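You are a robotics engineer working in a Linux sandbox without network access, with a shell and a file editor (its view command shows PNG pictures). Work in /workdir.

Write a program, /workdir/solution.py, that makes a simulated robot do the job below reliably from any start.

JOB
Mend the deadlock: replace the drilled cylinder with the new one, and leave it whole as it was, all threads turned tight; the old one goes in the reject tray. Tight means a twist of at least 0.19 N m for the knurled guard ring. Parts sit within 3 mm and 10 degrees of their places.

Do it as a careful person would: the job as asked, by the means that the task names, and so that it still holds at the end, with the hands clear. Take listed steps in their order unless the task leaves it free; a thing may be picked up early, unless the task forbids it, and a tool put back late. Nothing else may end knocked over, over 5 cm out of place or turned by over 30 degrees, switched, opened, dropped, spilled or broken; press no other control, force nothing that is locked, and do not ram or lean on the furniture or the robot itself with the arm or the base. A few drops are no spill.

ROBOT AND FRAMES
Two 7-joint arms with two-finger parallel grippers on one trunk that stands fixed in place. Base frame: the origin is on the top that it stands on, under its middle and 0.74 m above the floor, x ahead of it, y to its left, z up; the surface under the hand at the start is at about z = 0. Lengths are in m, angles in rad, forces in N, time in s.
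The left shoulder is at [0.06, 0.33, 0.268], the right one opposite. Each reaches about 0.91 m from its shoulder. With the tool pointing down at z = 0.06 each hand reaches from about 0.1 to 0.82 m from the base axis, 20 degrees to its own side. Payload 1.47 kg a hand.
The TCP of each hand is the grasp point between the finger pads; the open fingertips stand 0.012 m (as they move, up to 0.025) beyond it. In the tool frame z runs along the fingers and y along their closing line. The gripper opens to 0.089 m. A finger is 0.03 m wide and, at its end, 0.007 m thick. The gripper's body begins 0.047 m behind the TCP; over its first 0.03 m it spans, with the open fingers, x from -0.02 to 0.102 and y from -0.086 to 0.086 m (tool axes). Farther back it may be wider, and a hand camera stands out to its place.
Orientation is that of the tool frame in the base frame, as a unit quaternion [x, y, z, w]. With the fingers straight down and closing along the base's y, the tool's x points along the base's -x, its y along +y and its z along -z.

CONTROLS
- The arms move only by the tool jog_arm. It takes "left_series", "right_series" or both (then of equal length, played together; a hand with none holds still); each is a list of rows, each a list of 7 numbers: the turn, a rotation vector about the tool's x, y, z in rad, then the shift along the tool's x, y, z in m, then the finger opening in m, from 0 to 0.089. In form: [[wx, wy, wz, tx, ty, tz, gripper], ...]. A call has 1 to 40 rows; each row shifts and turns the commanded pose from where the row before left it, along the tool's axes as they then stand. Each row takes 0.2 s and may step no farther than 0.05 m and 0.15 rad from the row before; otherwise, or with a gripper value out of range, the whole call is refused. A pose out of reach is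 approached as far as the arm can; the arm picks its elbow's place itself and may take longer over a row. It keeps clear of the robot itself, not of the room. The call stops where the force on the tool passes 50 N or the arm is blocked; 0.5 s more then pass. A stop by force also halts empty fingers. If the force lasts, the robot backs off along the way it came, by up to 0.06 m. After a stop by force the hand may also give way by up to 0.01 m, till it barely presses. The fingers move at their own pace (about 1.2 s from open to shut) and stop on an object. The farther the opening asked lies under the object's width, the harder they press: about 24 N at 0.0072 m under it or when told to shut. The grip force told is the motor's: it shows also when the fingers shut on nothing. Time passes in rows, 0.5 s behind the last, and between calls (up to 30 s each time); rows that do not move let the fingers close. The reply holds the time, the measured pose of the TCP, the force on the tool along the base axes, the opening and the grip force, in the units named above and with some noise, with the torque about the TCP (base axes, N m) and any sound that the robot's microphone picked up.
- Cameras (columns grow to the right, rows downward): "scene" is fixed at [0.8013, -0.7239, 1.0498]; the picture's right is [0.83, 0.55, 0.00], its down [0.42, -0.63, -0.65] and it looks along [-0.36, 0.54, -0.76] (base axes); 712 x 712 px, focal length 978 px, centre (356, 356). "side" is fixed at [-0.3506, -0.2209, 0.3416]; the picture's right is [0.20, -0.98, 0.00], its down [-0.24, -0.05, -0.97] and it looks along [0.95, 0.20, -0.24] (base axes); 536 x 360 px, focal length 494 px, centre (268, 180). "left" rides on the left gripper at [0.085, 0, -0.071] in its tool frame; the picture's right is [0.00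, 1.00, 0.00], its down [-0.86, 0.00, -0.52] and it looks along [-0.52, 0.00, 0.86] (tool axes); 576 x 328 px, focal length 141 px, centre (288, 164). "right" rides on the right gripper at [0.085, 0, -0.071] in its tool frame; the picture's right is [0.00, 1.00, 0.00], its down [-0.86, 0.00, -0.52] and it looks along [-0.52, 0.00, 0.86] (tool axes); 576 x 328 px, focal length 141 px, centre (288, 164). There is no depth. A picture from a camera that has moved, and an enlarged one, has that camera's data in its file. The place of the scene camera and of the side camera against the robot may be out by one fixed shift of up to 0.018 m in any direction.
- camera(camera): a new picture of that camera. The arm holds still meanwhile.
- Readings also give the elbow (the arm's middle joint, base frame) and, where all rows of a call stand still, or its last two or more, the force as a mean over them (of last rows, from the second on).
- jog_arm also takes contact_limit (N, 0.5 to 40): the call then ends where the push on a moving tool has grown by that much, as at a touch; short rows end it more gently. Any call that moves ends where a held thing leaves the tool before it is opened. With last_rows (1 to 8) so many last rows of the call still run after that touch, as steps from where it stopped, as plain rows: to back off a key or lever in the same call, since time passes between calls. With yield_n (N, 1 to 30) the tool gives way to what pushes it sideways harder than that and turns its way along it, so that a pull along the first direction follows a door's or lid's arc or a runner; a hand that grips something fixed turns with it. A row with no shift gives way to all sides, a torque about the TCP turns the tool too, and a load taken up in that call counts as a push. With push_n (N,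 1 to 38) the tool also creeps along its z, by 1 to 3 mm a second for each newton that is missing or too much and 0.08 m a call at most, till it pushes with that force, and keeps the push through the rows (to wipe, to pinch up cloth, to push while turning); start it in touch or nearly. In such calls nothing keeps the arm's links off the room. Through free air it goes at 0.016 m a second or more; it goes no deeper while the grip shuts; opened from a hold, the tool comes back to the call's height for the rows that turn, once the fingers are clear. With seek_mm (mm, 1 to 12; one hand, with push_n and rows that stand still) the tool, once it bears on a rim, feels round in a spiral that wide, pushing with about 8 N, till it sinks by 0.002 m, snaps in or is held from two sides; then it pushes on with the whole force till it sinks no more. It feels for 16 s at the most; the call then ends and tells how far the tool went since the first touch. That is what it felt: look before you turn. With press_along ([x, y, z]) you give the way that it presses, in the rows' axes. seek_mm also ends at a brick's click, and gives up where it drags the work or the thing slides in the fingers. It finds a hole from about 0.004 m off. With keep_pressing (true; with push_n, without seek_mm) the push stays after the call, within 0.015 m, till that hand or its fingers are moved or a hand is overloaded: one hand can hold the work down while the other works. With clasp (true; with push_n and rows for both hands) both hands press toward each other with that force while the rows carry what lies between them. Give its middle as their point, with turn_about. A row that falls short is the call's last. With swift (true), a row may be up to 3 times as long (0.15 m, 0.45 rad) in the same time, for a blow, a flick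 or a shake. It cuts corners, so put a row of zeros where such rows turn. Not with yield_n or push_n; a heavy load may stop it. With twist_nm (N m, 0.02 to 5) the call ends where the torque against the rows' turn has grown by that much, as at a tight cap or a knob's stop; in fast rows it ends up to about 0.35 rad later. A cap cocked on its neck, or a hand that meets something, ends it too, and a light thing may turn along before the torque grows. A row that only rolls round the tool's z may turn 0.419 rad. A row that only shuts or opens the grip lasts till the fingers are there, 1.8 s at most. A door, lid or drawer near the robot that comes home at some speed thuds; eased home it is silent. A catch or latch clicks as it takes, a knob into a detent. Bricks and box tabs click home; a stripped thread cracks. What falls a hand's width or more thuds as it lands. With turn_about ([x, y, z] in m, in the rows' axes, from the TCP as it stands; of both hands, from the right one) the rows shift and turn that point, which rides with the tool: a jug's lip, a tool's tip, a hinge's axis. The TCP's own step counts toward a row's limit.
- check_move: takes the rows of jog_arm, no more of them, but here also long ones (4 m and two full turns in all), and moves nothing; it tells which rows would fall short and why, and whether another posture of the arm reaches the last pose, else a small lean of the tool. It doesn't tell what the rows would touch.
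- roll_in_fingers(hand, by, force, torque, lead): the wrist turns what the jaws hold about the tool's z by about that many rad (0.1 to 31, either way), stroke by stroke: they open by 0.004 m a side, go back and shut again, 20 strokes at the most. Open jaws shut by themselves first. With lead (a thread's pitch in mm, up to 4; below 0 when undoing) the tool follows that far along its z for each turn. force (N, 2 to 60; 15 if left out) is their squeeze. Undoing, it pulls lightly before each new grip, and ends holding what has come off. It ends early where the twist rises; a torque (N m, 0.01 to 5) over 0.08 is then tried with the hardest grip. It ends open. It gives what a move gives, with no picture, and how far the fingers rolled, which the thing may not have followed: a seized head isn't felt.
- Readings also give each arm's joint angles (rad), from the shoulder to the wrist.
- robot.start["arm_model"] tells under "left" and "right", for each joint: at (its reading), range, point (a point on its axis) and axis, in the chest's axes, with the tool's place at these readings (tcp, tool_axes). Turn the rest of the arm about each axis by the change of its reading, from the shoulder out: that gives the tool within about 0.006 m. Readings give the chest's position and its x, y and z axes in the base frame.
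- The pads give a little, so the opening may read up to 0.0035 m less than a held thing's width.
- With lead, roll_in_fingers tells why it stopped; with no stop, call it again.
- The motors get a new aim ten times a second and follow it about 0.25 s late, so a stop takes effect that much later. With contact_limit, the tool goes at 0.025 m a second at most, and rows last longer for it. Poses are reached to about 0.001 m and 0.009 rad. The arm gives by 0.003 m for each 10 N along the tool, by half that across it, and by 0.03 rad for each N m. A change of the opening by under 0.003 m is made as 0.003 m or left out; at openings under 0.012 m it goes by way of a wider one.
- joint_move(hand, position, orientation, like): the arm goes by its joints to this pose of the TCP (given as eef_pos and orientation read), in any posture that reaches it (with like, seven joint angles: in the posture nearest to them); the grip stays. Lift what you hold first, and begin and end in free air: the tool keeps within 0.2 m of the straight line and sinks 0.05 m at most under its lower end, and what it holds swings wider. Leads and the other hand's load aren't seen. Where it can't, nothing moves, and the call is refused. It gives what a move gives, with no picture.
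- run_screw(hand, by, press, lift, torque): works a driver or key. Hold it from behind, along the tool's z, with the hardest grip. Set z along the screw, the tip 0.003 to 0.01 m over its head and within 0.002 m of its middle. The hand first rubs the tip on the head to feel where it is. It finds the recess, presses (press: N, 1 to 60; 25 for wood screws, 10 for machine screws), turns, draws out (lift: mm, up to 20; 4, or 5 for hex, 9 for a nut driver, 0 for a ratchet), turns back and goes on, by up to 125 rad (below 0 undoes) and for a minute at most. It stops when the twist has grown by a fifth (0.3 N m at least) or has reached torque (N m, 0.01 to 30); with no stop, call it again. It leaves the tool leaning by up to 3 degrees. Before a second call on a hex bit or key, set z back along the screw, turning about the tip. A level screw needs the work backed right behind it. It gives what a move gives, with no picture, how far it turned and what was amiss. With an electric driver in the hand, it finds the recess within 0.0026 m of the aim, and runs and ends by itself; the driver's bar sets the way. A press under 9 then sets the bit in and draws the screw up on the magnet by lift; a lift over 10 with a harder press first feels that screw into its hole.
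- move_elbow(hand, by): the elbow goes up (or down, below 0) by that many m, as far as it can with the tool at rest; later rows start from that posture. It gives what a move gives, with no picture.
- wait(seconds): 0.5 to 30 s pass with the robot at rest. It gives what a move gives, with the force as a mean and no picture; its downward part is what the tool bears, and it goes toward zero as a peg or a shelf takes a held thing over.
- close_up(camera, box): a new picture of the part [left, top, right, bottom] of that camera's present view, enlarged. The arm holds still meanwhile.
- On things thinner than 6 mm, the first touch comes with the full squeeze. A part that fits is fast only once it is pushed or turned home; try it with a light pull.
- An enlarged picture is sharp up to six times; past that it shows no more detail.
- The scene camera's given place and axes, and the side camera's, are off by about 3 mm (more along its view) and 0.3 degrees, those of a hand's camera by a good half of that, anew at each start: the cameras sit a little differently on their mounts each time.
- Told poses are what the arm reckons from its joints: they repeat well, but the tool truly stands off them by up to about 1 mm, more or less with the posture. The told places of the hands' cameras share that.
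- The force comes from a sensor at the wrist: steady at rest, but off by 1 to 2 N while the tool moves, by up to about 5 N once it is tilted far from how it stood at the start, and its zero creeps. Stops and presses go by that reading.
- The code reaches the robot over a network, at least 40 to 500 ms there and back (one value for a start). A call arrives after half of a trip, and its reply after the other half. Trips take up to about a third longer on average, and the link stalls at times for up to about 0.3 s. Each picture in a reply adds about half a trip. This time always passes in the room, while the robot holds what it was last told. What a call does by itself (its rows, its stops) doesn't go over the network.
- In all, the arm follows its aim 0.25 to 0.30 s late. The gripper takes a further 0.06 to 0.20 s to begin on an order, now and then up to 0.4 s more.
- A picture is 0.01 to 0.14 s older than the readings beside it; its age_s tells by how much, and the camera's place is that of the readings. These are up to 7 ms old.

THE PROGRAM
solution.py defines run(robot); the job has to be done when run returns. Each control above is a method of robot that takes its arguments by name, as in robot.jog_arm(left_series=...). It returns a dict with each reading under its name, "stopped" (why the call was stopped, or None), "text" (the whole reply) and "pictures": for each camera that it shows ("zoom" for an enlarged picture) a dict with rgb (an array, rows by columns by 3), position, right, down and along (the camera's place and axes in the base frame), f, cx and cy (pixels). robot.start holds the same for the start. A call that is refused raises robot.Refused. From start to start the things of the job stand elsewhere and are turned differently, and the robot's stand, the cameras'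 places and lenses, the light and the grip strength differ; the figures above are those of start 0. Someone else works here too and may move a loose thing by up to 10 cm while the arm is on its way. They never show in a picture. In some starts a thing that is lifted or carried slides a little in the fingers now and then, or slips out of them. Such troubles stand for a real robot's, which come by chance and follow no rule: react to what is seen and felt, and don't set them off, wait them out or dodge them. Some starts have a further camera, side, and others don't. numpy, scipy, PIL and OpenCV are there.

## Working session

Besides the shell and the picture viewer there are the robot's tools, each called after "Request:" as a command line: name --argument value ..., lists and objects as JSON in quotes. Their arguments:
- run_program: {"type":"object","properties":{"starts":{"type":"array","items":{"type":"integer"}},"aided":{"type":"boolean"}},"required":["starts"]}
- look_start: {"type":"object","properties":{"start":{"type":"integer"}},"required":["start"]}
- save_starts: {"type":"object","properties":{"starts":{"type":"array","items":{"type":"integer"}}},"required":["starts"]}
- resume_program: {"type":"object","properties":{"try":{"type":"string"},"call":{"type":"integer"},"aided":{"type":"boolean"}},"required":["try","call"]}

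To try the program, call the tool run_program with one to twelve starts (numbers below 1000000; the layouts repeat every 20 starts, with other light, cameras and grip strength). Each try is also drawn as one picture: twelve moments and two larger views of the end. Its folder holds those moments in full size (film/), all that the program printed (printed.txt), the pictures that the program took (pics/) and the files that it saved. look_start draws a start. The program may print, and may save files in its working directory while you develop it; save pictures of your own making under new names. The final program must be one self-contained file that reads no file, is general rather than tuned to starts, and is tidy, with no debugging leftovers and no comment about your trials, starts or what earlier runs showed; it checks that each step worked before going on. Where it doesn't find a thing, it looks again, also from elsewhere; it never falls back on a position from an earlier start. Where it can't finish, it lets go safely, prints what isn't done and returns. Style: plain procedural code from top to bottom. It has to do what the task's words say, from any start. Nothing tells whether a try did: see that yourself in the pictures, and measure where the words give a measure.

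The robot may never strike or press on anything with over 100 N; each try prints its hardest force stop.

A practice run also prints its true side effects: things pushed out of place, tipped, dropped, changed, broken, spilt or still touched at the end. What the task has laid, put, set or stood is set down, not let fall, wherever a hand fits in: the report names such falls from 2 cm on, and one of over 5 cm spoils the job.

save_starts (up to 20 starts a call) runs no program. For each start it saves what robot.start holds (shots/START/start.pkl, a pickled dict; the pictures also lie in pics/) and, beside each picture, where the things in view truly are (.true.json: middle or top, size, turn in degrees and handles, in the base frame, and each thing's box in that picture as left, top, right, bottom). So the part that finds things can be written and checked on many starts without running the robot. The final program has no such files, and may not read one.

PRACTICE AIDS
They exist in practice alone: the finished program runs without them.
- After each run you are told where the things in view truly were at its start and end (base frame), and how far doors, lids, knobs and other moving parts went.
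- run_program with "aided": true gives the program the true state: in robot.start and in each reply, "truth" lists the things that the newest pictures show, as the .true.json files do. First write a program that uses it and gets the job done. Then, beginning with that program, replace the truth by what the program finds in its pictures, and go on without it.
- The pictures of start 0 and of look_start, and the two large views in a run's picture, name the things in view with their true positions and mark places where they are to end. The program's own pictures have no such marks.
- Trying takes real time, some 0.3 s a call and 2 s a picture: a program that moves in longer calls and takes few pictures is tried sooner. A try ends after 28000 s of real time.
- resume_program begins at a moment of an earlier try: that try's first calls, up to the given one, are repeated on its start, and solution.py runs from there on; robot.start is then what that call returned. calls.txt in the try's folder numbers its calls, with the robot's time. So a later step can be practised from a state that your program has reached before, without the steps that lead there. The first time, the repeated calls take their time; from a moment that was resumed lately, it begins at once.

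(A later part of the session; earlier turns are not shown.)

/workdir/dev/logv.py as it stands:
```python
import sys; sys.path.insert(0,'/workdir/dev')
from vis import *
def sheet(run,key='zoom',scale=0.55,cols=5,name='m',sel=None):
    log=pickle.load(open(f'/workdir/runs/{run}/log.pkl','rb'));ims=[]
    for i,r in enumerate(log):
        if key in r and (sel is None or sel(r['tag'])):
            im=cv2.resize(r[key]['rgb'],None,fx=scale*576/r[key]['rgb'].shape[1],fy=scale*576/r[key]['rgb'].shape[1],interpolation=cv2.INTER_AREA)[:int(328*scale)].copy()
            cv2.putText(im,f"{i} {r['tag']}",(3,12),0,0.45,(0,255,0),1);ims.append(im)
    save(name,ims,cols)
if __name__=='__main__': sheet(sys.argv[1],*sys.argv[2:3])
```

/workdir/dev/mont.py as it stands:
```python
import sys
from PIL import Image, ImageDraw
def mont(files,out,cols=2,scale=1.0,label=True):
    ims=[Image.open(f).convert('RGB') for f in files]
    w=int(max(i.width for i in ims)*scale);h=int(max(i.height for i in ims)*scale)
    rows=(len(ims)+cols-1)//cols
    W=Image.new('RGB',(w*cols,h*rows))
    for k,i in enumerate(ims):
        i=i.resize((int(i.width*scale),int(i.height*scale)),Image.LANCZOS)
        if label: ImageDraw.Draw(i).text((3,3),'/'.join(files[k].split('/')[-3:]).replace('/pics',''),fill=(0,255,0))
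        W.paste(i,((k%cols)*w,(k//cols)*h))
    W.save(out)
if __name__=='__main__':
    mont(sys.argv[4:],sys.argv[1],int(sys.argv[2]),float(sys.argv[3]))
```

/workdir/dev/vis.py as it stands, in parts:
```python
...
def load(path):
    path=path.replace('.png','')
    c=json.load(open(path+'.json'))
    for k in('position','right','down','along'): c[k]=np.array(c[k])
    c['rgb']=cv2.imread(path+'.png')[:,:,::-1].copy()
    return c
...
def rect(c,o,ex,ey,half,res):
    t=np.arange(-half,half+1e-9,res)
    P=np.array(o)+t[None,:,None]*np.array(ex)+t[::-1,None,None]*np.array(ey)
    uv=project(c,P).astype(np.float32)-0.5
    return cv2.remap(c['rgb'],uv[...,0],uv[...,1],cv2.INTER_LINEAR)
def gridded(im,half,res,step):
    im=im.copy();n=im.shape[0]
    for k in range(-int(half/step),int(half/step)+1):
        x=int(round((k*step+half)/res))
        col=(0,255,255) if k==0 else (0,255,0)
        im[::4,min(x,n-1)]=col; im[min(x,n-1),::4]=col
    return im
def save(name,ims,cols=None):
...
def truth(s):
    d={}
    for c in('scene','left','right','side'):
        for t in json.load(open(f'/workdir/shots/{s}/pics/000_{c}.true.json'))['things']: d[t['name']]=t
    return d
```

```bash
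cd /workdir && python - <<'E'
import json,pickle
for s in (0,5,8,12,14):
    d={}
    for c in('scene','left','right','side'):
        j=json.load(open(f'shots/{s}/pics/000_{c}.true.json'))
        for t in j['things']: d[t['name']]=t
    print(s)
    for k,t in d.items(): print('  ',{a:b for a,b in t.items() if a!='box'})
    st=pickle.load(open(f'shots/{s}/start.pkl','rb'))
    print(st['left_eef_pos'],st['right_eef_pos'],st['left_joint angles'],st['right_joint angles'])
E
cat solution.py | sed -n '/^def run/,$p'
```

```text
0
   {'name': 'new cylinder', 'centre': [0.477, -0.18, 0.02], 'size': [0.029, 0.032, 0.04], 'yaw': -101.0, 'tilt': 0, 'foot_top_z': [0.0, 0.04]}
   {'name': 'knurled guard ring', 'centre': [0.45, -0.05, 0.059], 'size': [0.057, 0.057, 0.029], 'yaw': 0.0, 'tilt': 0, 'foot_top_z': [0.044, 0.073]}
   {'name': 'drilled cylinder', 'centre': [0.45, -0.052, 0.05], 'size': [0.029, 0.032, 0.04], 'yaw': 0.0, 'tilt': 0, 'foot_top_z': [0.03, 0.07]}
   {'name': 'door scrap', 'top': [0.25, -0.055, 0.004], 'size': [0.124, 0.104], 'yaw': 0.0}
   {'name': 'leaflet', 'centre': [0.536, 0.221, 0.133], 'size': [0.42, 0.193, 0.265], 'yaw': -20.0, 'tilt': 0, 'foot_top_z': [0.0, 0.265]}
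   {'name': 'reject tray', 'centre': [0.25, -0.055, 0.015], 'size': [0.13, 0.11, 0.03], 'yaw': 0.0, 'tilt': 0, 'foot_top_z': [0.0, 0.03]}
[0.4487, 0.1129, 0.2735] [0.3942, -0.2422, 0.3356] [0.473, -0.106, 0.035, 2.028, 0.003, 1.222, -2.635] [1.325, -0.698, -0.744, 2.138, -0.45, 1.557, -2.424]
5
   {'name': 'new cylinder', 'centre': [0.37, -0.402, 0.02], 'size': [0.029, 0.032, 0.04], 'yaw': 172.0, 'tilt': 0, 'foot_top_z': [0.0, 0.04]}
   {'name': 'knurled guard ring', 'centre': [0.283, -0.283, 0.059], 'size': [0.057, 0.057, 0.029], 'yaw': -45.0, 'tilt': 0, 'foot_top_z': [0.044, 0.073]}
   {'name': 'drilled cylinder', 'centre': [0.282, -0.284, 0.05], 'size': [0.029, 0.032, 0.04], 'yaw': -45.0, 'tilt': 0, 'foot_top_z': [0.03, 0.07]}
   {'name': 'door scrap', 'top': [0.138, -0.145, 0.004], 'size': [0.124, 0.104], 'yaw': -45.0}
   {'name': 'leaflet', 'centre': [0.378, -0.073, 0.133], 'size': [0.42, 0.193, 0.265], 'yaw': -36.0, 'tilt': 0, 'foot_top_z': [0.0, 0.265]}
   {'name': 'reject tray', 'centre': [0.138, -0.145, 0.015], 'size': [0.13, 0.11, 0.03], 'yaw': -45.0, 'tilt': 0, 'foot_top_z': [0.0, 0.03]}
[0.386, -0.0677, 0.3591] [0.3973, -0.4523, 0.3358] [0.841, 0.136, 0.047, 1.501, -0.007, 1.504, -2.251] [-1.018, -0.482, 0.518, 2.121, 0.232, 1.452, 2.564]
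8
   {'name': 'new cylinder', 'centre': [0.432, -0.526, 0.02], 'size': [0.029, 0.032, 0.04], 'yaw': -61.0, 'tilt': 0, 'foot_top_z': [0.0, 0.04]}
   {'name': 'knurled guard ring', 'centre': [0.354, -0.283, 0.059], 'size': [0.057, 0.057, 0.029], 'yaw': -45.0, 'tilt': 0, 'foot_top_z': [0.044, 0.073]}
   {'name': 'drilled cylinder', 'centre': [0.352, -0.284, 0.05], 'size': [0.029, 0.032, 0.04], 'yaw': -45.0, 'tilt': 0, 'foot_top_z': [0.03, 0.07]}
   {'name': 'door scrap', 'top': [0.209, -0.145, 0.004], 'size': [0.124, 0.104], 'yaw': -45.0}
   {'name': 'leaflet', 'centre': [0.568, -0.174, 0.133], 'size': [0.42, 0.193, 0.265], 'yaw': -62.0, 'tilt': 0, 'foot_top_z': [0.0, 0.265]}
   {'name': 'reject tray', 'centre': [0.209, -0.145, 0.015], 'size': [0.13, 0.11, 0.03], 'yaw': -45.0, 'tilt': 0, 'foot_top_z': [0.0, 0.03]}
[0.4631, -0.0027, 0.3431] [0.3784, -0.5398, 0.3665] [0.483, 0.162, 0.232, 1.518, -0.038, 1.466, -2.424] [-1.049, -0.349, 0.374, 1.965, 0.126, 1.503, 2.438]
12
   {'name': 'new cylinder', 'centre': [0.12, 0.077, 0.02], 'size': [0.029, 0.032, 0.04], 'yaw': 102.0, 'tilt': 0, 'foot_top_z': [0.0, 0.04]}
   {'name': 'knurled guard ring', 'centre': [0.25, 0.25, 0.059], 'size': [0.057, 0.057, 0.029], 'yaw': -90.0, 'tilt': 0, 'foot_top_z': [0.044, 0.073]}
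   {'name': 'drilled cylinder', 'centre': [0.248, 0.25, 0.05], 'size': [0.029, 0.032, 0.04], 'yaw': -90.0, 'tilt': 0, 'foot_top_z': [0.03, 0.07]}
   {'name': 'door scrap', 'top': [0.245, 0.45, 0.004], 'size': [0.124, 0.104], 'yaw': -90.0}
   {'name': 'leaflet', 'centre': [0.5, 0.298, 0.133], 'size': [0.42, 0.193, 0.265], 'yaw': -70.0, 'tilt': 0, 'foot_top_z': [0.0, 0.265]}
   {'name': 'reject tray', 'centre': [0.245, 0.45, 0.015], 'size': [0.13, 0.11, 0.03], 'yaw': -90.0, 'tilt': 0, 'foot_top_z': [0.0, 0.03]}
[0.4182, 0.4636, 0.2919] [0.4595, 0.0535, 0.2757] [-0.946, -0.377, 0.501, 2.182, 0.185, 1.3, 2.616] [0.702, 0.264, 0.075, 1.573, -0.021, 1.306, -2.363]
14
   {'name': 'new cylinder', 'centre': [0.225, -0.046, 0.02], 'size': [0.029, 0.032, 0.04], 'yaw': -5.0, 'tilt': 0, 'foot_top_z': [0.0, 0.04]}
   {'name': 'knurled guard ring', 'centre': [0.2, 0.15, 0.059], 'size': [0.057, 0.057, 0.029], 'yaw': -90.0, 'tilt': 0, 'foot_top_z': [0.044, 0.073]}
   {'name': 'drilled cylinder', 'centre': [0.198, 0.15, 0.05], 'size': [0.029, 0.032, 0.04], 'yaw': -90.0, 'tilt': 0, 'foot_top_z': [0.03, 0.07]}
   {'name': 'door scrap', 'top': [0.195, 0.35, 0.004], 'size': [0.124, 0.104], 'yaw': -90.0}
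   {'name': 'door viewer box', 'centre': [0.655, -0.4, 0.04], 'size': [0.12, 0.07, 0.08], 'yaw': -83.0, 'tilt': 0, 'foot_top_z': [0.0, 0.08]}
   {'name': 'leaflet', 'centre': [0.506, 0.253, 0.133], 'size': [0.42, 0.193, 0.265], 'yaw': -72.0, 'tilt': 0, 'foot_top_z': [0.0, 0.265]}
   {'name': 'reject tray', 'centre': [0.195, 0.35, 0.015], 'size': [0.13, 0.11, 0.03], 'yaw': -90.0, 'tilt': 0, 'foot_top_z': [0.0, 0.03]}
   {'name': 'door chain box', 'centre': [0.655, 0.71, 0.035], 'size': [0.13, 0.06, 0.07], 'yaw': -97.0, 'tilt': 0, 'foot_top_z': [0.0, 0.07]}
[0.3861, 0.5121, 0.2891] [0.4336, -0.33, 0.2897] [-0.688, -0.361, 0.152, 2.22, 0.056, 1.279, 2.581] [-1.009, -0.559, 0.808, 2.199, 0.401, 1.368, 2.772]
def run(robot):
    robot=Timed(robot)
    S.robot=robot;S.last=robot.start;S.truth={};S.log=[];S.gap=0.089
    t0=time.time()
    try: job(robot)
    finally:
        import pickle; pickle.dump(S.log,open('log.pkl','wb')); print(robot.T,t0,time.time()-t0)
def twist(p,rho,dz,**k):
    p0,_=tool(); r0=wrist(); n=int(np.ceil(abs(rho-r0)/k.pop('by',0.14)))
    return play([(at(p,p0[2]+dz*i/n),outward(p,r0+(rho-r0)*i/n)) for i in range(1,n+1)],**k)
def job(robot):
    note(robot.start)
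    L,y=thing(G); M=np.array([unit(y),unit(y+np.pi/2)])
    L=M.T@(np.round(M@L[:2]/0.05)*0.05); S.lock,S.yaw=L,y
    near=min(SHOULDER,key=lambda h:np.hypot(*(L-SHOULDER[h])))
    S.hand='left' if near=='right' else 'right'; s=1 if S.hand=='left' else -1
    p,R=tool(); line(at(p,0.40),R)
    travel([0.06+0.35*np.cos(1.2),s*(0.33+0.35*np.sin(1.2)),0.40],np.sign(wrist())*2.0)
    S.hand=near
    p,R=tool(); line(at(p,max(p[2],0.33)),R)
    travel(at(L,0.30),np.sign(wrist())*1.57); look('survey')
    k=np.sign(wrist())
    for rho in(2.1*k,0,-2.1*k):
        travel(at(L,0.105),rho); look('ring',at(L,0.07))
    travel(at(L,0.105),-2.3)
    S.gap=0.070; line(at(L,0.069),step=0.01)
    fingers(0.04)
    for i in range(6):
        twist(L,wrist()+0.04,0,by=0.01); brief('break')
    for i in range(9):
        twist(L,2.3,0.0011); brief('stroke')
        p,S.R=tool(); z=p[2]
        if not line(at(L,z+0.006),step=0.003,contact_limit=7): break
        brief('pulled'); fingers(0.068); twist(L,-2.3,0.069+0.0011*(i+1)-tool()[0][2]); fingers(0.04)
    S.R=outward(L,2.3)
    line(at(L,0.11),step=0.01); look('ring held',at(L,0.10),0.05)
    line(at(L,0.082),step=0.01)
    line(at(L,0.066),step=0.002,contact_limit=4); look('ring in',at(L,0.07),0.045)
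    for i in range(9):
        st=twist(L,-2.3,-0.0011,twist_nm=0.12); brief('stroke')
        if st: break
        z=tool()[0][2]; fingers(0.068); twist(L,2.3,0); fingers(0.04)
    look('ring on',at(L,0.07),0.045)
    for i in range(14):
        S.last=robot.jog_arm(**{S.hand+'_series':[[0,0,0.01,0,0,0,S.gap]]*3}); brief('tighten %.3f'%wrist())
    look('ring on',at(L,0.07),0.045)
    fingers(0.07); S.R=tool()[1]; line(at(L,0.12))
```

```bash
cd /workdir && python dev/mont.py pics/m.png 3 0.7 runs/008_start5/film/00_0s.png runs/008_start5/film/01_13s.png runs/008_start8/film/01*.png runs/008_start0/film/01*.png shots/5/pics/000_side.png shots/0/pics/000_side.png; grep -n "stopped in row" runs/008_start{0,5,8}/printed.txt | grep 0.6562 | cut -c1-900
```

```text
runs/008_start0/printed.txt:1:play [0.1868 0.6562 0.4   ] err [ 184.2 -380.6   -0.7] > time_s: 4.6 | eef_pos: [0.371, 0.2756, 0.3993] | ft_force: [-0.1, 0.2, -0.2] | wrist_torque: [-0.03, -0.01, 0.01] | grip_width: 0.0889 | gripper_force: 0.0 | joint angles: [0.225, -0.517, -0.038, 2.028, -0.012, 1.625, -2.424] | the left forearm leant on something, up to 20 N | stops so far: 1 | stopped in row 9 (left hand): the arm was blocked; the commanded pose is now the measured one
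runs/008_start5/printed.txt:1:play [0.1868 0.6562 0.4   ] err [ 291.1 -439.    -1.4] > time_s: 5.7 | eef_pos: [0.4779, 0.2172, 0.3986] | ft_force: [-0.2, -0.4, 0.5] | wrist_torque: [-0.02, -0.03, 0.01] | grip_width: 0.0887 | gripper_force: 0.0 | joint angles: [0.522, -0.131, -0.178, 1.695, -0.129, 1.58, -2.046] | stops so far: 1, the hardest at 67 N | stopped in row 20 (left hand): the force on the tool passed its limit at 67 N (the readings are from after the stop); the commanded pose is now the measu
runs/008_start8/printed.txt:1:play [0.1868 0.6562 0.4   ] err [ 309.4 -387.    -1. ] > time_s: 5.8 | eef_pos: [0.4962, 0.2692, 0.399] | ft_force: [0.3, 0.3, 1.4] | wrist_torque: [-0.06, 0.05, 0.0] | grip_width: 0.0887 | gripper_force: 0.1 | joint angles: [0.213, -0.115, -0.026, 1.682, -0.084, 1.562, -2.18] | stops so far: 1, the hardest at 54 N | stopped in row 19 (left hand): the force on the tool passed its limit at 54 N (the readings are from after the stop); the commanded pose is now the measured o
```

View /workdir/pics/m.png

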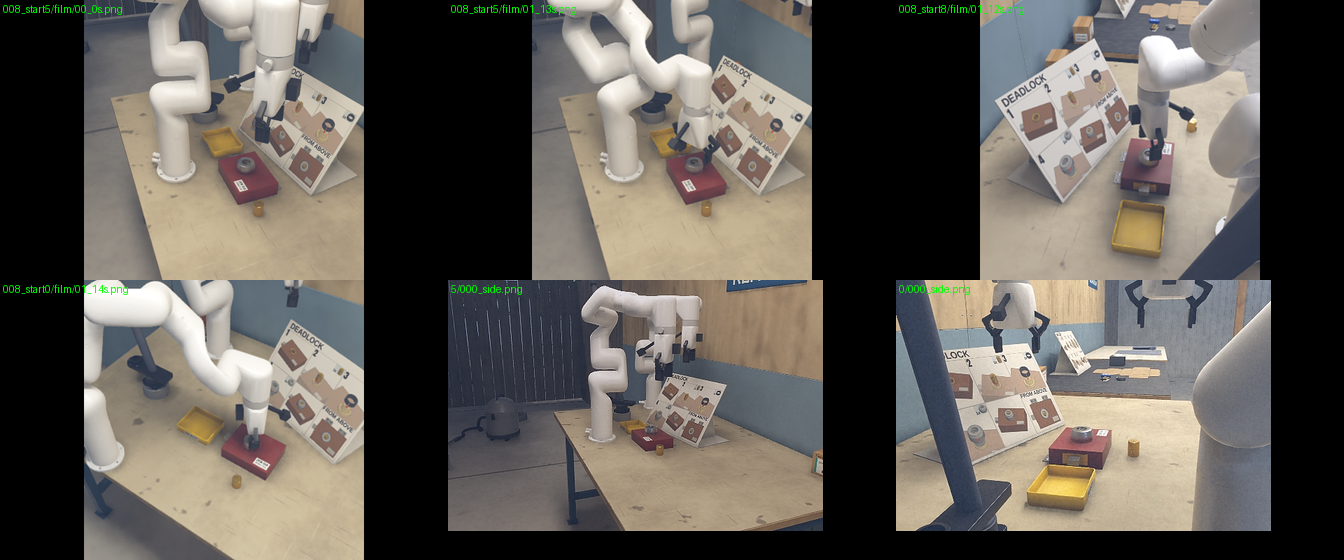

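```bash
cd /workdir && python - <<'E'
import sys; sys.path.insert(0,'dev')
from vis import *
np.set_printoptions(precision=3,suppress=True)
U=lambda a:np.array([np.cos(a),np.sin(a)])
for s in range(20):
    d=truth(s); st=pickle.load(open(f'shots/{s}/start.pkl','rb'))
    g=d['knurled guard ring']; L=np.array(g['centre'][:2]); y=np.radians(g['yaw']); M=np.array([U(y),U(y+np.pi/2)])
    f=lambda p:M@(np.array(p[:2])-L)
    near='right' if L[1]<0 else 'left'; idle='left' if near=='right' else 'right'
    I=np.array(st[idle+'_eef_pos']);W=np.array(st[near+'_eef_pos'])
    lf=d['leaflet']; c=f(lf['centre']); a=np.radians(lf['yaw'])-y
    foot=c@U(a+np.pi/2)-0.0965
    print(s,L,'idle',f(I),I[2].round(2),'dL %.2f dN %.2f dT %.2f'%(np.hypot(*(I[:2]-L)),np.hypot(*(I[:2]-d['new cylinder']['centre'][:2])),np.hypot(*(I[:2]-d['reject tray']['centre'][:2]))),'work',f(W),W[2].round(2),'new',f(d['new cylinder']['centre']),'leaf foot %.3f'%foot,'newfoot %.2f'%(foot-f(d['new cylinder']['centre'])@U(a+np.pi/2)),[f(t['centre']) for k,t in d.items() if 'box' in k])
import pickle
from scipy.spatial.transform import Rotation as Rot
log=pickle.load(open('runs/007_start12/log.pkl','rb'))
for r in log:
    if 'held' in r['tag'] or ' in' in r['tag']:
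        n={'ring':'knurl','coll':'harde','old ':'drill','new ':'new c'}[r['tag'][:4]]
        for t in r['truth']:
            if t['name'].startswith(n): print(r['tag'],r['R'].T@(np.array(t['centre'])-r['p'])*1000,t['tilt'],r['width'])
E
```

```text
0 [ 0.45 -0.05] idle [-0.001  0.163] 0.27 dL 0.16 dN 0.29 dT 0.26 work [-0.056 -0.192] 0.34 new [ 0.027 -0.13 ] leaf foot 0.188 newfoot 0.30 []
1 [ 0.283 -0.212] idle [-0.045  0.195] 0.28 dL 0.20 dN 0.33 dT 0.25 work [ 0.238 -0.095] 0.32 new [ 0.172 -0.06 ] leaf foot 0.169 newfoot 0.19 []Traceback (most recent call last):
  File "<stdin>", line 13, in <module>
KeyError: 'reject tray'
```

Request:
save_starts --starts '[20,21,22,23,24,25,26,27,28,29,30,31,32,33,34,35,36,37,38,39]'

```text
shots/20: start.pkl, pics/000_scene.true.json, pics/000_right.true.json, pics/000_left.true.json, pics/000_side.true.json
shots/21: start.pkl, pics/000_scene.true.json, pics/000_right.true.json, pics/000_left.true.json, pics/000_side.true.json
shots/22: start.pkl, pics/000_scene.true.json, pics/000_right.true.json, pics/000_left.true.json, pics/000_side.true.json
shots/23: start.pkl, pics/000_scene.true.json, pics/000_right.true.json, pics/000_left.true.json, pics/000_side.true.json
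shots/24: start.pkl, pics/000_scene.true.json, pics/000_right.true.json, pics/000_left.true.json, pics/000_side.true.json
shots/25: start.pkl, pics/000_scene.true.json, pics/000_right.true.json, pics/000_left.true.json, pics/000_side.true.json
shots/26: start.pkl, pics/000_scene.true.json, pics/000_right.true.json, pics/000_left.true.json, pics/000_side.true.json
shots/27: start.pkl, pics/000_scene.true.json, pics/000_right.true.json, pics/000_left.true.json, pics/000_side.true.json
shots/28: start.pkl, pics/000_scene.true.json, pics/000_right.true.json, pics/000_left.true.json, pics/000_side.true.json
shots/29: start.pkl, pics/000_scene.true.json, pics/000_right.true.json, pics/000_left.true.json, pics/000_side.true.json
shots/30: start.pkl, pics/000_scene.true.json, pics/000_right.true.json, pics/000_left.true.json, pics/000_side.true.json
shots/31: start.pkl, pics/000_scene.true.json, pics/000_right.true.json, pics/000_left.true.json, pics/000_side.true.json
shots/32: start.pkl, pics/000_scene.true.json, pics/000_right.true.json, pics/000_left.true.json, pics/000_side.true.json
shots/33: start.pkl, pics/000_scene.true.json, pics/000_right.true.json, pics/000_left.true.json, pics/000_side.true.json
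shots/34: start.pkl, pics/000_scene.true.json, pics/000_right.true.json, pics/000_left.true.json, pics/000_side.true.json
shots/35: start.pkl, pics/000_scene.true.json, pics/000_right.true.json, pics/000_left.true.json, pics/000_side.true.json
shots/36: start.pkl, pics/000_scene.true.json, pics/000_right.true.json, pics/000_left.true.json, pics/000_side.true.json
shots/37: start.pkl, pics/000_scene.true.json, pics/000_right.true.json, pics/000_left.true.json, pics/000_side.true.json
shots/38: start.pkl, pics/000_scene.true.json, pics/000_right.true.json, pics/000_left.true.json, pics/000_side.true.json
shots/39: start.pkl, pics/000_scene.true.json, pics/000_right.true.json, pics/000_left.true.json, pics/000_side.true.json
```

```bash
cd /workdir && python - <<'E'
import sys; sys.path.insert(0,'dev')
from vis import *
np.set_printoptions(precision=2,suppress=True)
U=lambda a:np.array([np.cos(a),np.sin(a)])
for s in range(40):
    d=truth(s); st=pickle.load(open(f'shots/{s}/start.pkl','rb'))
    try:
      g=d['knurled guard ring']; L=np.array(g['centre'][:2]); y=np.radians(g['yaw']); M=np.array([U(y),U(y+np.pi/2)])
      f=lambda p:M@(np.array(p[:2])-L)
      near='right' if L[1]<0 else 'left'; idle='left' if near=='right' else 'right'
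      I=np.array(st[idle+'_eef_pos']);W=np.array(st[near+'_eef_pos'])
      lf=d['leaflet']; c=f(lf['centre']); a=np.radians(lf['yaw'])-y
      foot=c@U(a+np.pi/2)-0.0965
      print(s,L,'idle',f(I),I[2].round(2),'dL %.2f dN %.2f'%(np.hypot(*(I[:2]-L)),np.hypot(*(I[:2]-d['new cylinder']['centre'][:2]))),'work',f(W),W[2].round(2),'new',f(d['new cylinder']['centre']),'foot %.3f'%foot,'%.2f'%(foot-f(d['new cylinder']['centre'])@U(a+np.pi/2)),len(st['pictures']))
    except KeyError as e: print(s,'missing',e)
import pickle
np.set_printoptions(precision=1,suppress=True)
log=pickle.load(open('runs/007_start12/log.pkl','rb'))
for r in log:
    if 'held' in r['tag'] or ' in' in r['tag']:
        n={'ring':'knurl','coll':'harde','old ':'drill','new ':'new c'}[r['tag'][:4]]
        for t in r['truth']:
            if t['name'].startswith(n): print(r['tag'],r['R'].T@(np.array(t['centre'])-r['p'])*1000,t['tilt'],r['width'])
E
```

```text
0 [ 0.45 -0.05] idle [-0.    0.16] 0.27 dL 0.16 dN 0.29 work [-0.06 -0.19] 0.34 new [ 0.03 -0.13] foot 0.188 0.30 4
1 [ 0.28 -0.21] idle [-0.04  0.2 ] 0.28 dL 0.20 dN 0.33 work [ 0.24 -0.1 ] 0.32 new [ 0.17 -0.06] foot 0.169 0.19 4
2 [ 0.28 -0.21] idle [-0.01  0.26] 0.33 dL 0.26 dN 0.32 work [ 0.3  -0.17] 0.31 new [ 0.14 -0.03] foot 0.117 0.14 4
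3 [ 0.28 -0.21] idle [0.   0.25] 0.35 dL 0.25 dN 0.28 work [ 0.21 -0.14] 0.36 new [0.18 0.03] foot 0.187 0.19 4
4 [ 0.35 -0.28] idle [-0.1   0.25] 0.24 dL 0.27 dN 0.44 work [ 0.16 -0.16] 0.37 new [ 0.03 -0.17] foot 0.163 0.33 4
5 [ 0.28 -0.28] idle [-0.08  0.23] 0.36 dL 0.24 dN 0.33 work [ 0.2  -0.04] 0.34 new [ 0.15 -0.02] foot 0.129 0.17 4
6 [ 0.35 -0.28] idle [-0.13  0.18] 0.29 dL 0.22 dN 0.34 work [ 0.2  -0.12] 0.36 new [0.18 0.04] foot 0.191 0.15 4
7 [ 0.28 -0.21] idle [-0.09  0.14] 0.37 dL 0.17 dN 0.34 work [ 0.26 -0.13] 0.34 new [ 0.19 -0.04] foot 0.144 0.13 4
8 [ 0.35 -0.28] idle [-0.12  0.28] 0.34 dL 0.30 dN 0.52 work [ 0.2  -0.16] 0.37 new [ 0.23 -0.12] foot 0.144 0.19 4
9 [ 0.35 -0.28] idle [-0.12  0.17] 0.34 dL 0.21 dN 0.32 work [ 0.19 -0.15] 0.36 new [0.19 0.11] foot 0.216 0.09 4
10 [0.25 0.2 ] idle [0.14 0.21] 0.28 dL 0.25 dN 0.29 work [-0.19  0.1 ] 0.34 new [ 0.13 -0.08] foot 0.192 0.29 4
11 [0.25 0.15] idle [0.09 0.14] 0.31 dL 0.16 dN 0.25 work [-0.25  0.05] 0.26 new [ 0.19 -0.09] foot 0.126 0.21 4
12 [0.25 0.25] idle [0.2  0.21] 0.28 dL 0.29 dN 0.34 work [-0.21  0.17] 0.29 new [ 0.17 -0.13] foot 0.155 0.34 4
13 [0.25 0.15] idle [0.12 0.21] 0.32 dL 0.24 dN 0.29 work [-0.34  0.17] 0.31 new [ 0.19 -0.07] foot 0.106 0.22 4
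14 [0.2  0.15] idle [0.48 0.23] 0.29 dL 0.53 dN 0.35 work [-0.36  0.19] 0.29 new [0.2  0.02] foot 0.226 0.26 4
15 [0.25 0.15] idle [0.15 0.21] 0.33 dL 0.26 dN 0.27 work [-0.31  0.08] 0.37 new [ 0.13 -0.06] foot 0.207 0.23 4
16 [ 0.28 -0.21] idle [-0.02  0.17] 0.32 dL 0.17 dN 0.20 work [ 0.29 -0.11] 0.36 new [0.14 0.06] foot 0.149 0.12 4
17 [0.25 0.15] idle [0.07 0.21] 0.3 dL 0.22 dN 0.28 work [-0.33  0.13] 0.3 new [ 0.16 -0.06] foot 0.151 0.16 4
18 [0.25 0.25] idle [0.21 0.14] 0.34 dL 0.25 dN 0.15 work [-0.29  0.11] 0.29 new [ 0.21 -0.01] foot 0.115 0.18 4
19 [0.25 0.15] idle [0.09 0.14] 0.33 dL 0.16 dN 0.28 work [-0.29  0.14] 0.31 new [ 0.01 -0.13] foot 0.193 0.32 4
20 [ 0.45 -0.05] idle [-0.07  0.16] 0.3 dL 0.18 dN 0.31 work [-0.01 -0.2 ] 0.26 new [ 0.03 -0.13] foot 0.188 0.30 4
21 [ 0.28 -0.21] idle [-0.1   0.14] 0.37 dL 0.17 dN 0.34 work [ 0.29 -0.1 ] 0.31 new [ 0.17 -0.06] foot 0.169 0.19 4
22 [ 0.28 -0.21] idle [-0.05  0.2 ] 0.32 dL 0.20 dN 0.30 work [ 0.3  -0.13] 0.3 new [ 0.14 -0.03] foot 0.117 0.14 4
23 [ 0.28 -0.21] idle [0.   0.25] 0.24 dL 0.25 dN 0.28 work [ 0.24 -0.16] 0.37 new [0.18 0.03] foot 0.187 0.19 4
24 [ 0.35 -0.28] idle [-0.15  0.2 ] 0.28 dL 0.25 dN 0.41 work [ 0.13 -0.15] 0.37 new [ 0.03 -0.17] foot 0.163 0.33 4
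25 [ 0.28 -0.28] idle [-0.08  0.23] 0.32 dL 0.24 dN 0.34 work [ 0.13 -0.02] 0.34 new [ 0.15 -0.02] foot 0.129 0.17 4
26 [ 0.35 -0.28] idle [-0.15  0.19] 0.3 dL 0.24 dN 0.36 work [ 0.21 -0.14] 0.34 new [0.18 0.04] foot 0.191 0.15 4
27 [ 0.28 -0.21] idle [0.02 0.23] 0.26 dL 0.23 dN 0.32 work [ 0.22 -0.14] 0.37 new [ 0.19 -0.04] foot 0.144 0.13 4
28 [ 0.35 -0.28] idle [-0.1   0.25] 0.26 dL 0.27 dN 0.49 work [ 0.18 -0.06] 0.31 new [ 0.23 -0.12] foot 0.144 0.19 4
29 [ 0.35 -0.28] idle [-0.13  0.17] 0.37 dL 0.22 dN 0.33 work [ 0.13 -0.11] 0.33 new [0.19 0.11] foot 0.216 0.09 4
30 [0.25 0.2 ] idle [0.11 0.2 ] 0.29 dL 0.23 dN 0.28 work [-0.25  0.17] 0.33 new [ 0.13 -0.08] foot 0.192 0.29 4
31 [0.25 0.15] idle [0.12 0.21] 0.29 dL 0.25 dN 0.31 work [-0.27  0.03] 0.31 new [ 0.19 -0.09] foot 0.126 0.21 4
32 [0.25 0.25] idle [0.17 0.13] 0.33 dL 0.22 dN 0.26 work [-0.29  0.1 ] 0.33 new [ 0.17 -0.13] foot 0.155 0.34 4
33 [0.25 0.15] idle [0.13 0.21] 0.26 dL 0.25 dN 0.29 work [-0.35  0.17] 0.3 new [ 0.19 -0.07] foot 0.106 0.22 4
34 [0.2  0.15] idle [0.48 0.35] 0.26 dL 0.59 dN 0.43 work [-0.34  0.22] 0.27 new [0.2  0.02] foot 0.226 0.26 4
35 [0.25 0.15] idle [0.09 0.21] 0.26 dL 0.23 dN 0.27 work [-0.33  0.18] 0.3 new [ 0.13 -0.06] foot 0.207 0.23 4
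36 [ 0.28 -0.21] idle [-0.03  0.17] 0.34 dL 0.17 dN 0.20 work [ 0.29 -0.08] 0.36 new [0.14 0.06] foot 0.149 0.12 4
37 [0.25 0.15] idle [0.12 0.14] 0.36 dL 0.18 dN 0.20 work [-0.35  0.08] 0.36 new [ 0.16 -0.06] foot 0.151 0.16 4
38 [0.25 0.25] idle [0.19 0.14] 0.29 dL 0.23 dN 0.15 work [-0.24  0.16] 0.28 new [ 0.21 -0.01] foot 0.115 0.18 4
39 [0.25 0.15] idle [0.12 0.14] 0.33 dL 0.19 dN 0.29 work [-0.35  0.16] 0.28 new [ 0.01 -0.13] foot 0.193 0.32 4
ring held [ 0.2 -0.4 10.2] 0 0.0547
ring held [-0.  -0.3  9.7] 0 0.0547
collar held on [-0.6 -0.2 18.6] 0 0.0395
collar held [-0.5  0.2 18.8] 1 0.0395
collar held [-0.4  0.  18.9] 0 0.0395
old held on [-1.  -1.  30.3] 0 0.0293
old held [-1.1 -1.4 30.3] 0 0.0293
new held table [-0.4 -1.2 30.2] 0 0.0289
new held [-1.3 -0.8 30.2] 0 0.0289
new held over [-1.7 -0.6 30.2] 0 0.0289
new held near [-1.6 -0.3 29.8] 0 0.0289
new in [-1.1 -0.8 30.8] 0 0.0289
new in [-1.1 -0.8 30.1] 1 0.0289
collar held [-0.6  0.3 18.8] 1 0.0395
collar held over [-15.2  47.1  97.1] 0 0.0251
collar in [-93.7 176.5 146.2] 0 0.0251
ring held [-5.8  1.7 95.6] 0 0.0403
ring held over [-184.2   -8.5   95.5] 0 0.0403
ring in [-364.9  -21.   144.9] 0 0.0403
```

```bash
cd /workdir && python dev/mont.py pics/m.png 3 0.9 shots/0/pics/000_left.png shots/20/pics/000_left.png shots/20/pics/000_side.png shots/5/pics/000_left.png shots/14/pics/000_right.png shots/34/pics/000_side.png
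```

```text
(no output)
```

View /workdir/pics/m.png

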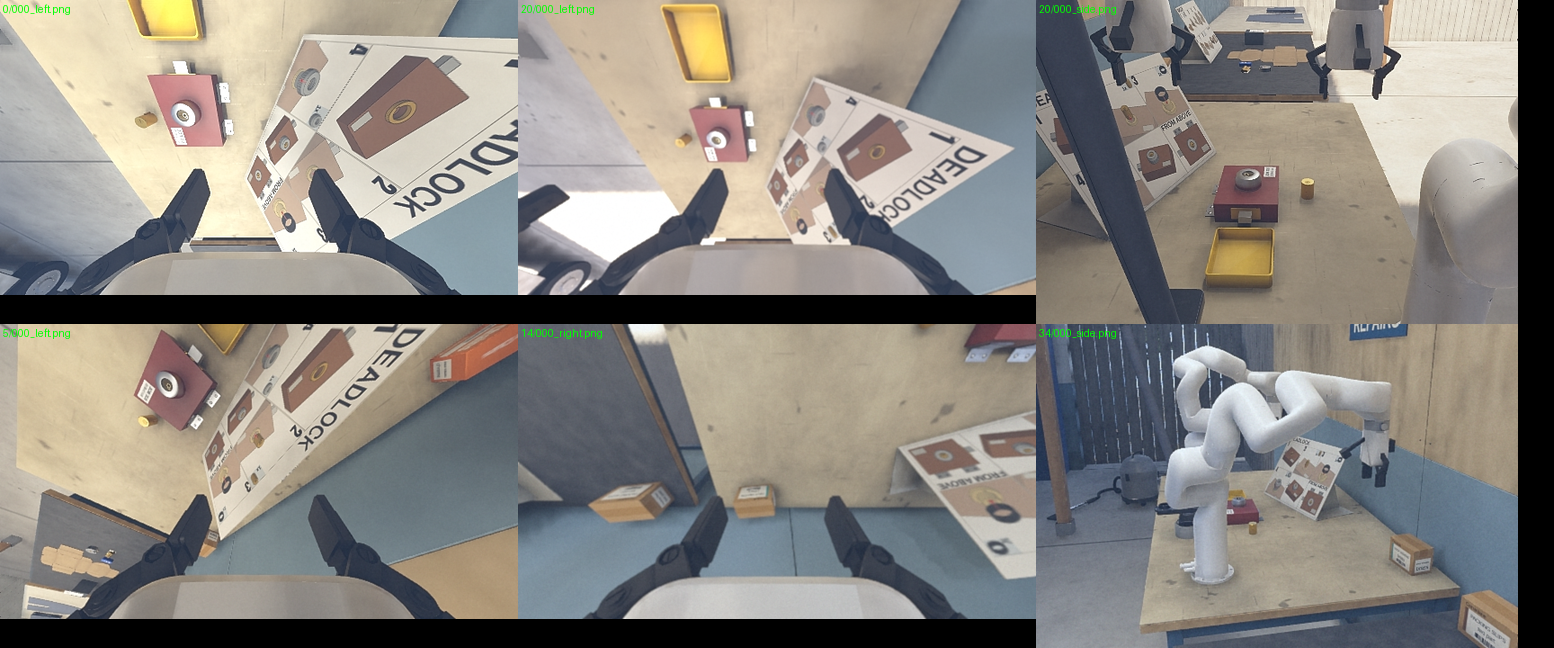

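```bash
cd /workdir && python - <<'E'
import sys; sys.path.insert(0,'dev')
from vis import *
U=lambda a:np.array([np.cos(a),np.sin(a),0])
ims=[]
for s,c in((0,'left'),(20,'right'),(5,'left'),(8,'left'),(14,'right'),(12,'left')):
    d=truth(s); g=d['knurled guard ring']; L=np.array(g['centre'][:2]+[0]); y=np.radians(g['yaw'])
    im=gridded(rect(load(f'shots/{s}/pics/000_{c}'),L,U(y),U(y+np.pi/2),0.7,0.0033),0.7,0.0033,0.1)
    for b in([0,0,0],[0.06,0.33,0],[0.06,-0.33,0]):
        q=np.array(b)-L; cv2.circle(im,(int((q@U(y)+0.7)/0.0033),int((0.7-q@U(y+np.pi/2))/0.0033)),19,(255,0,0),1)
    ims.append(im)
save('m',ims,3)
E
```

```text
(no output)
```

View /workdir/pics/m.png

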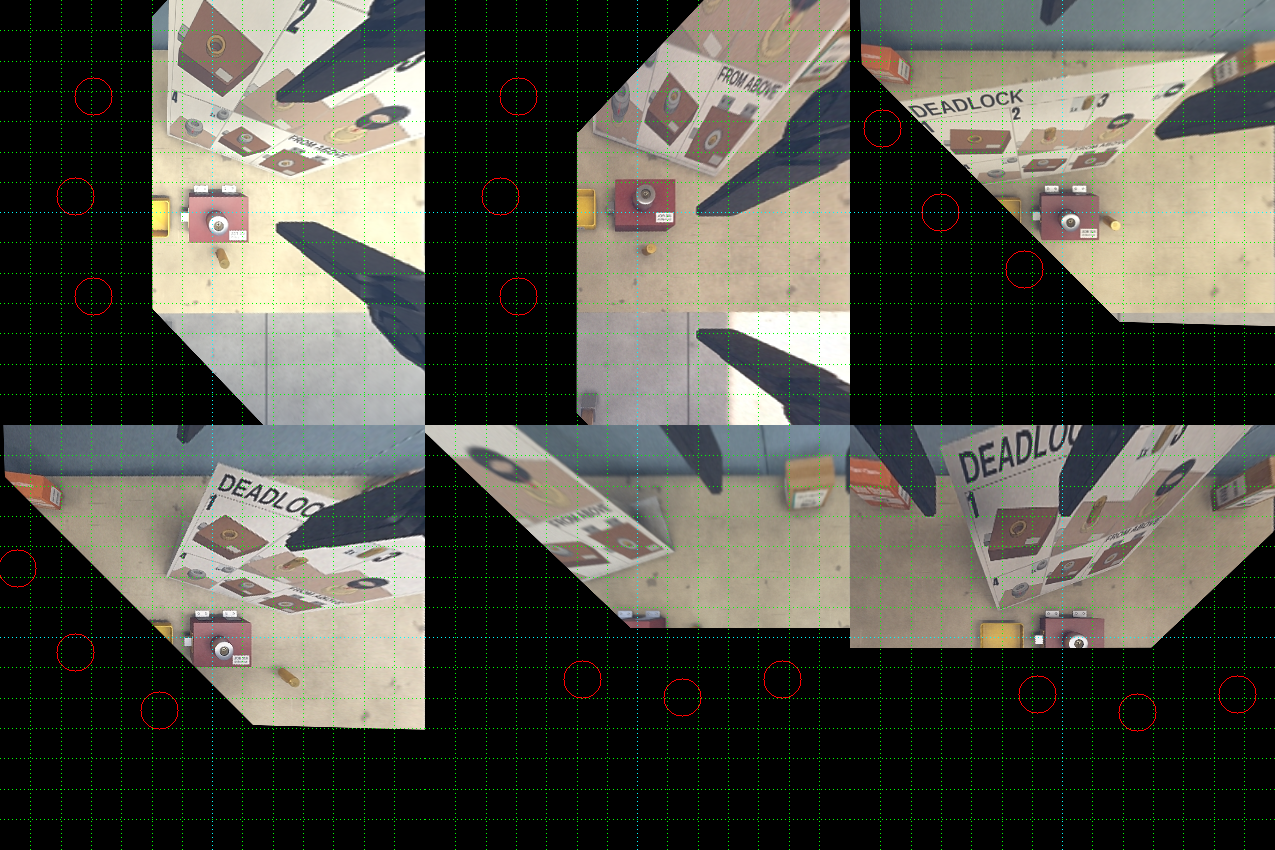

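```bash
cd /workdir && python dev/logv.py 007_start12
```

```text
(no output)
```

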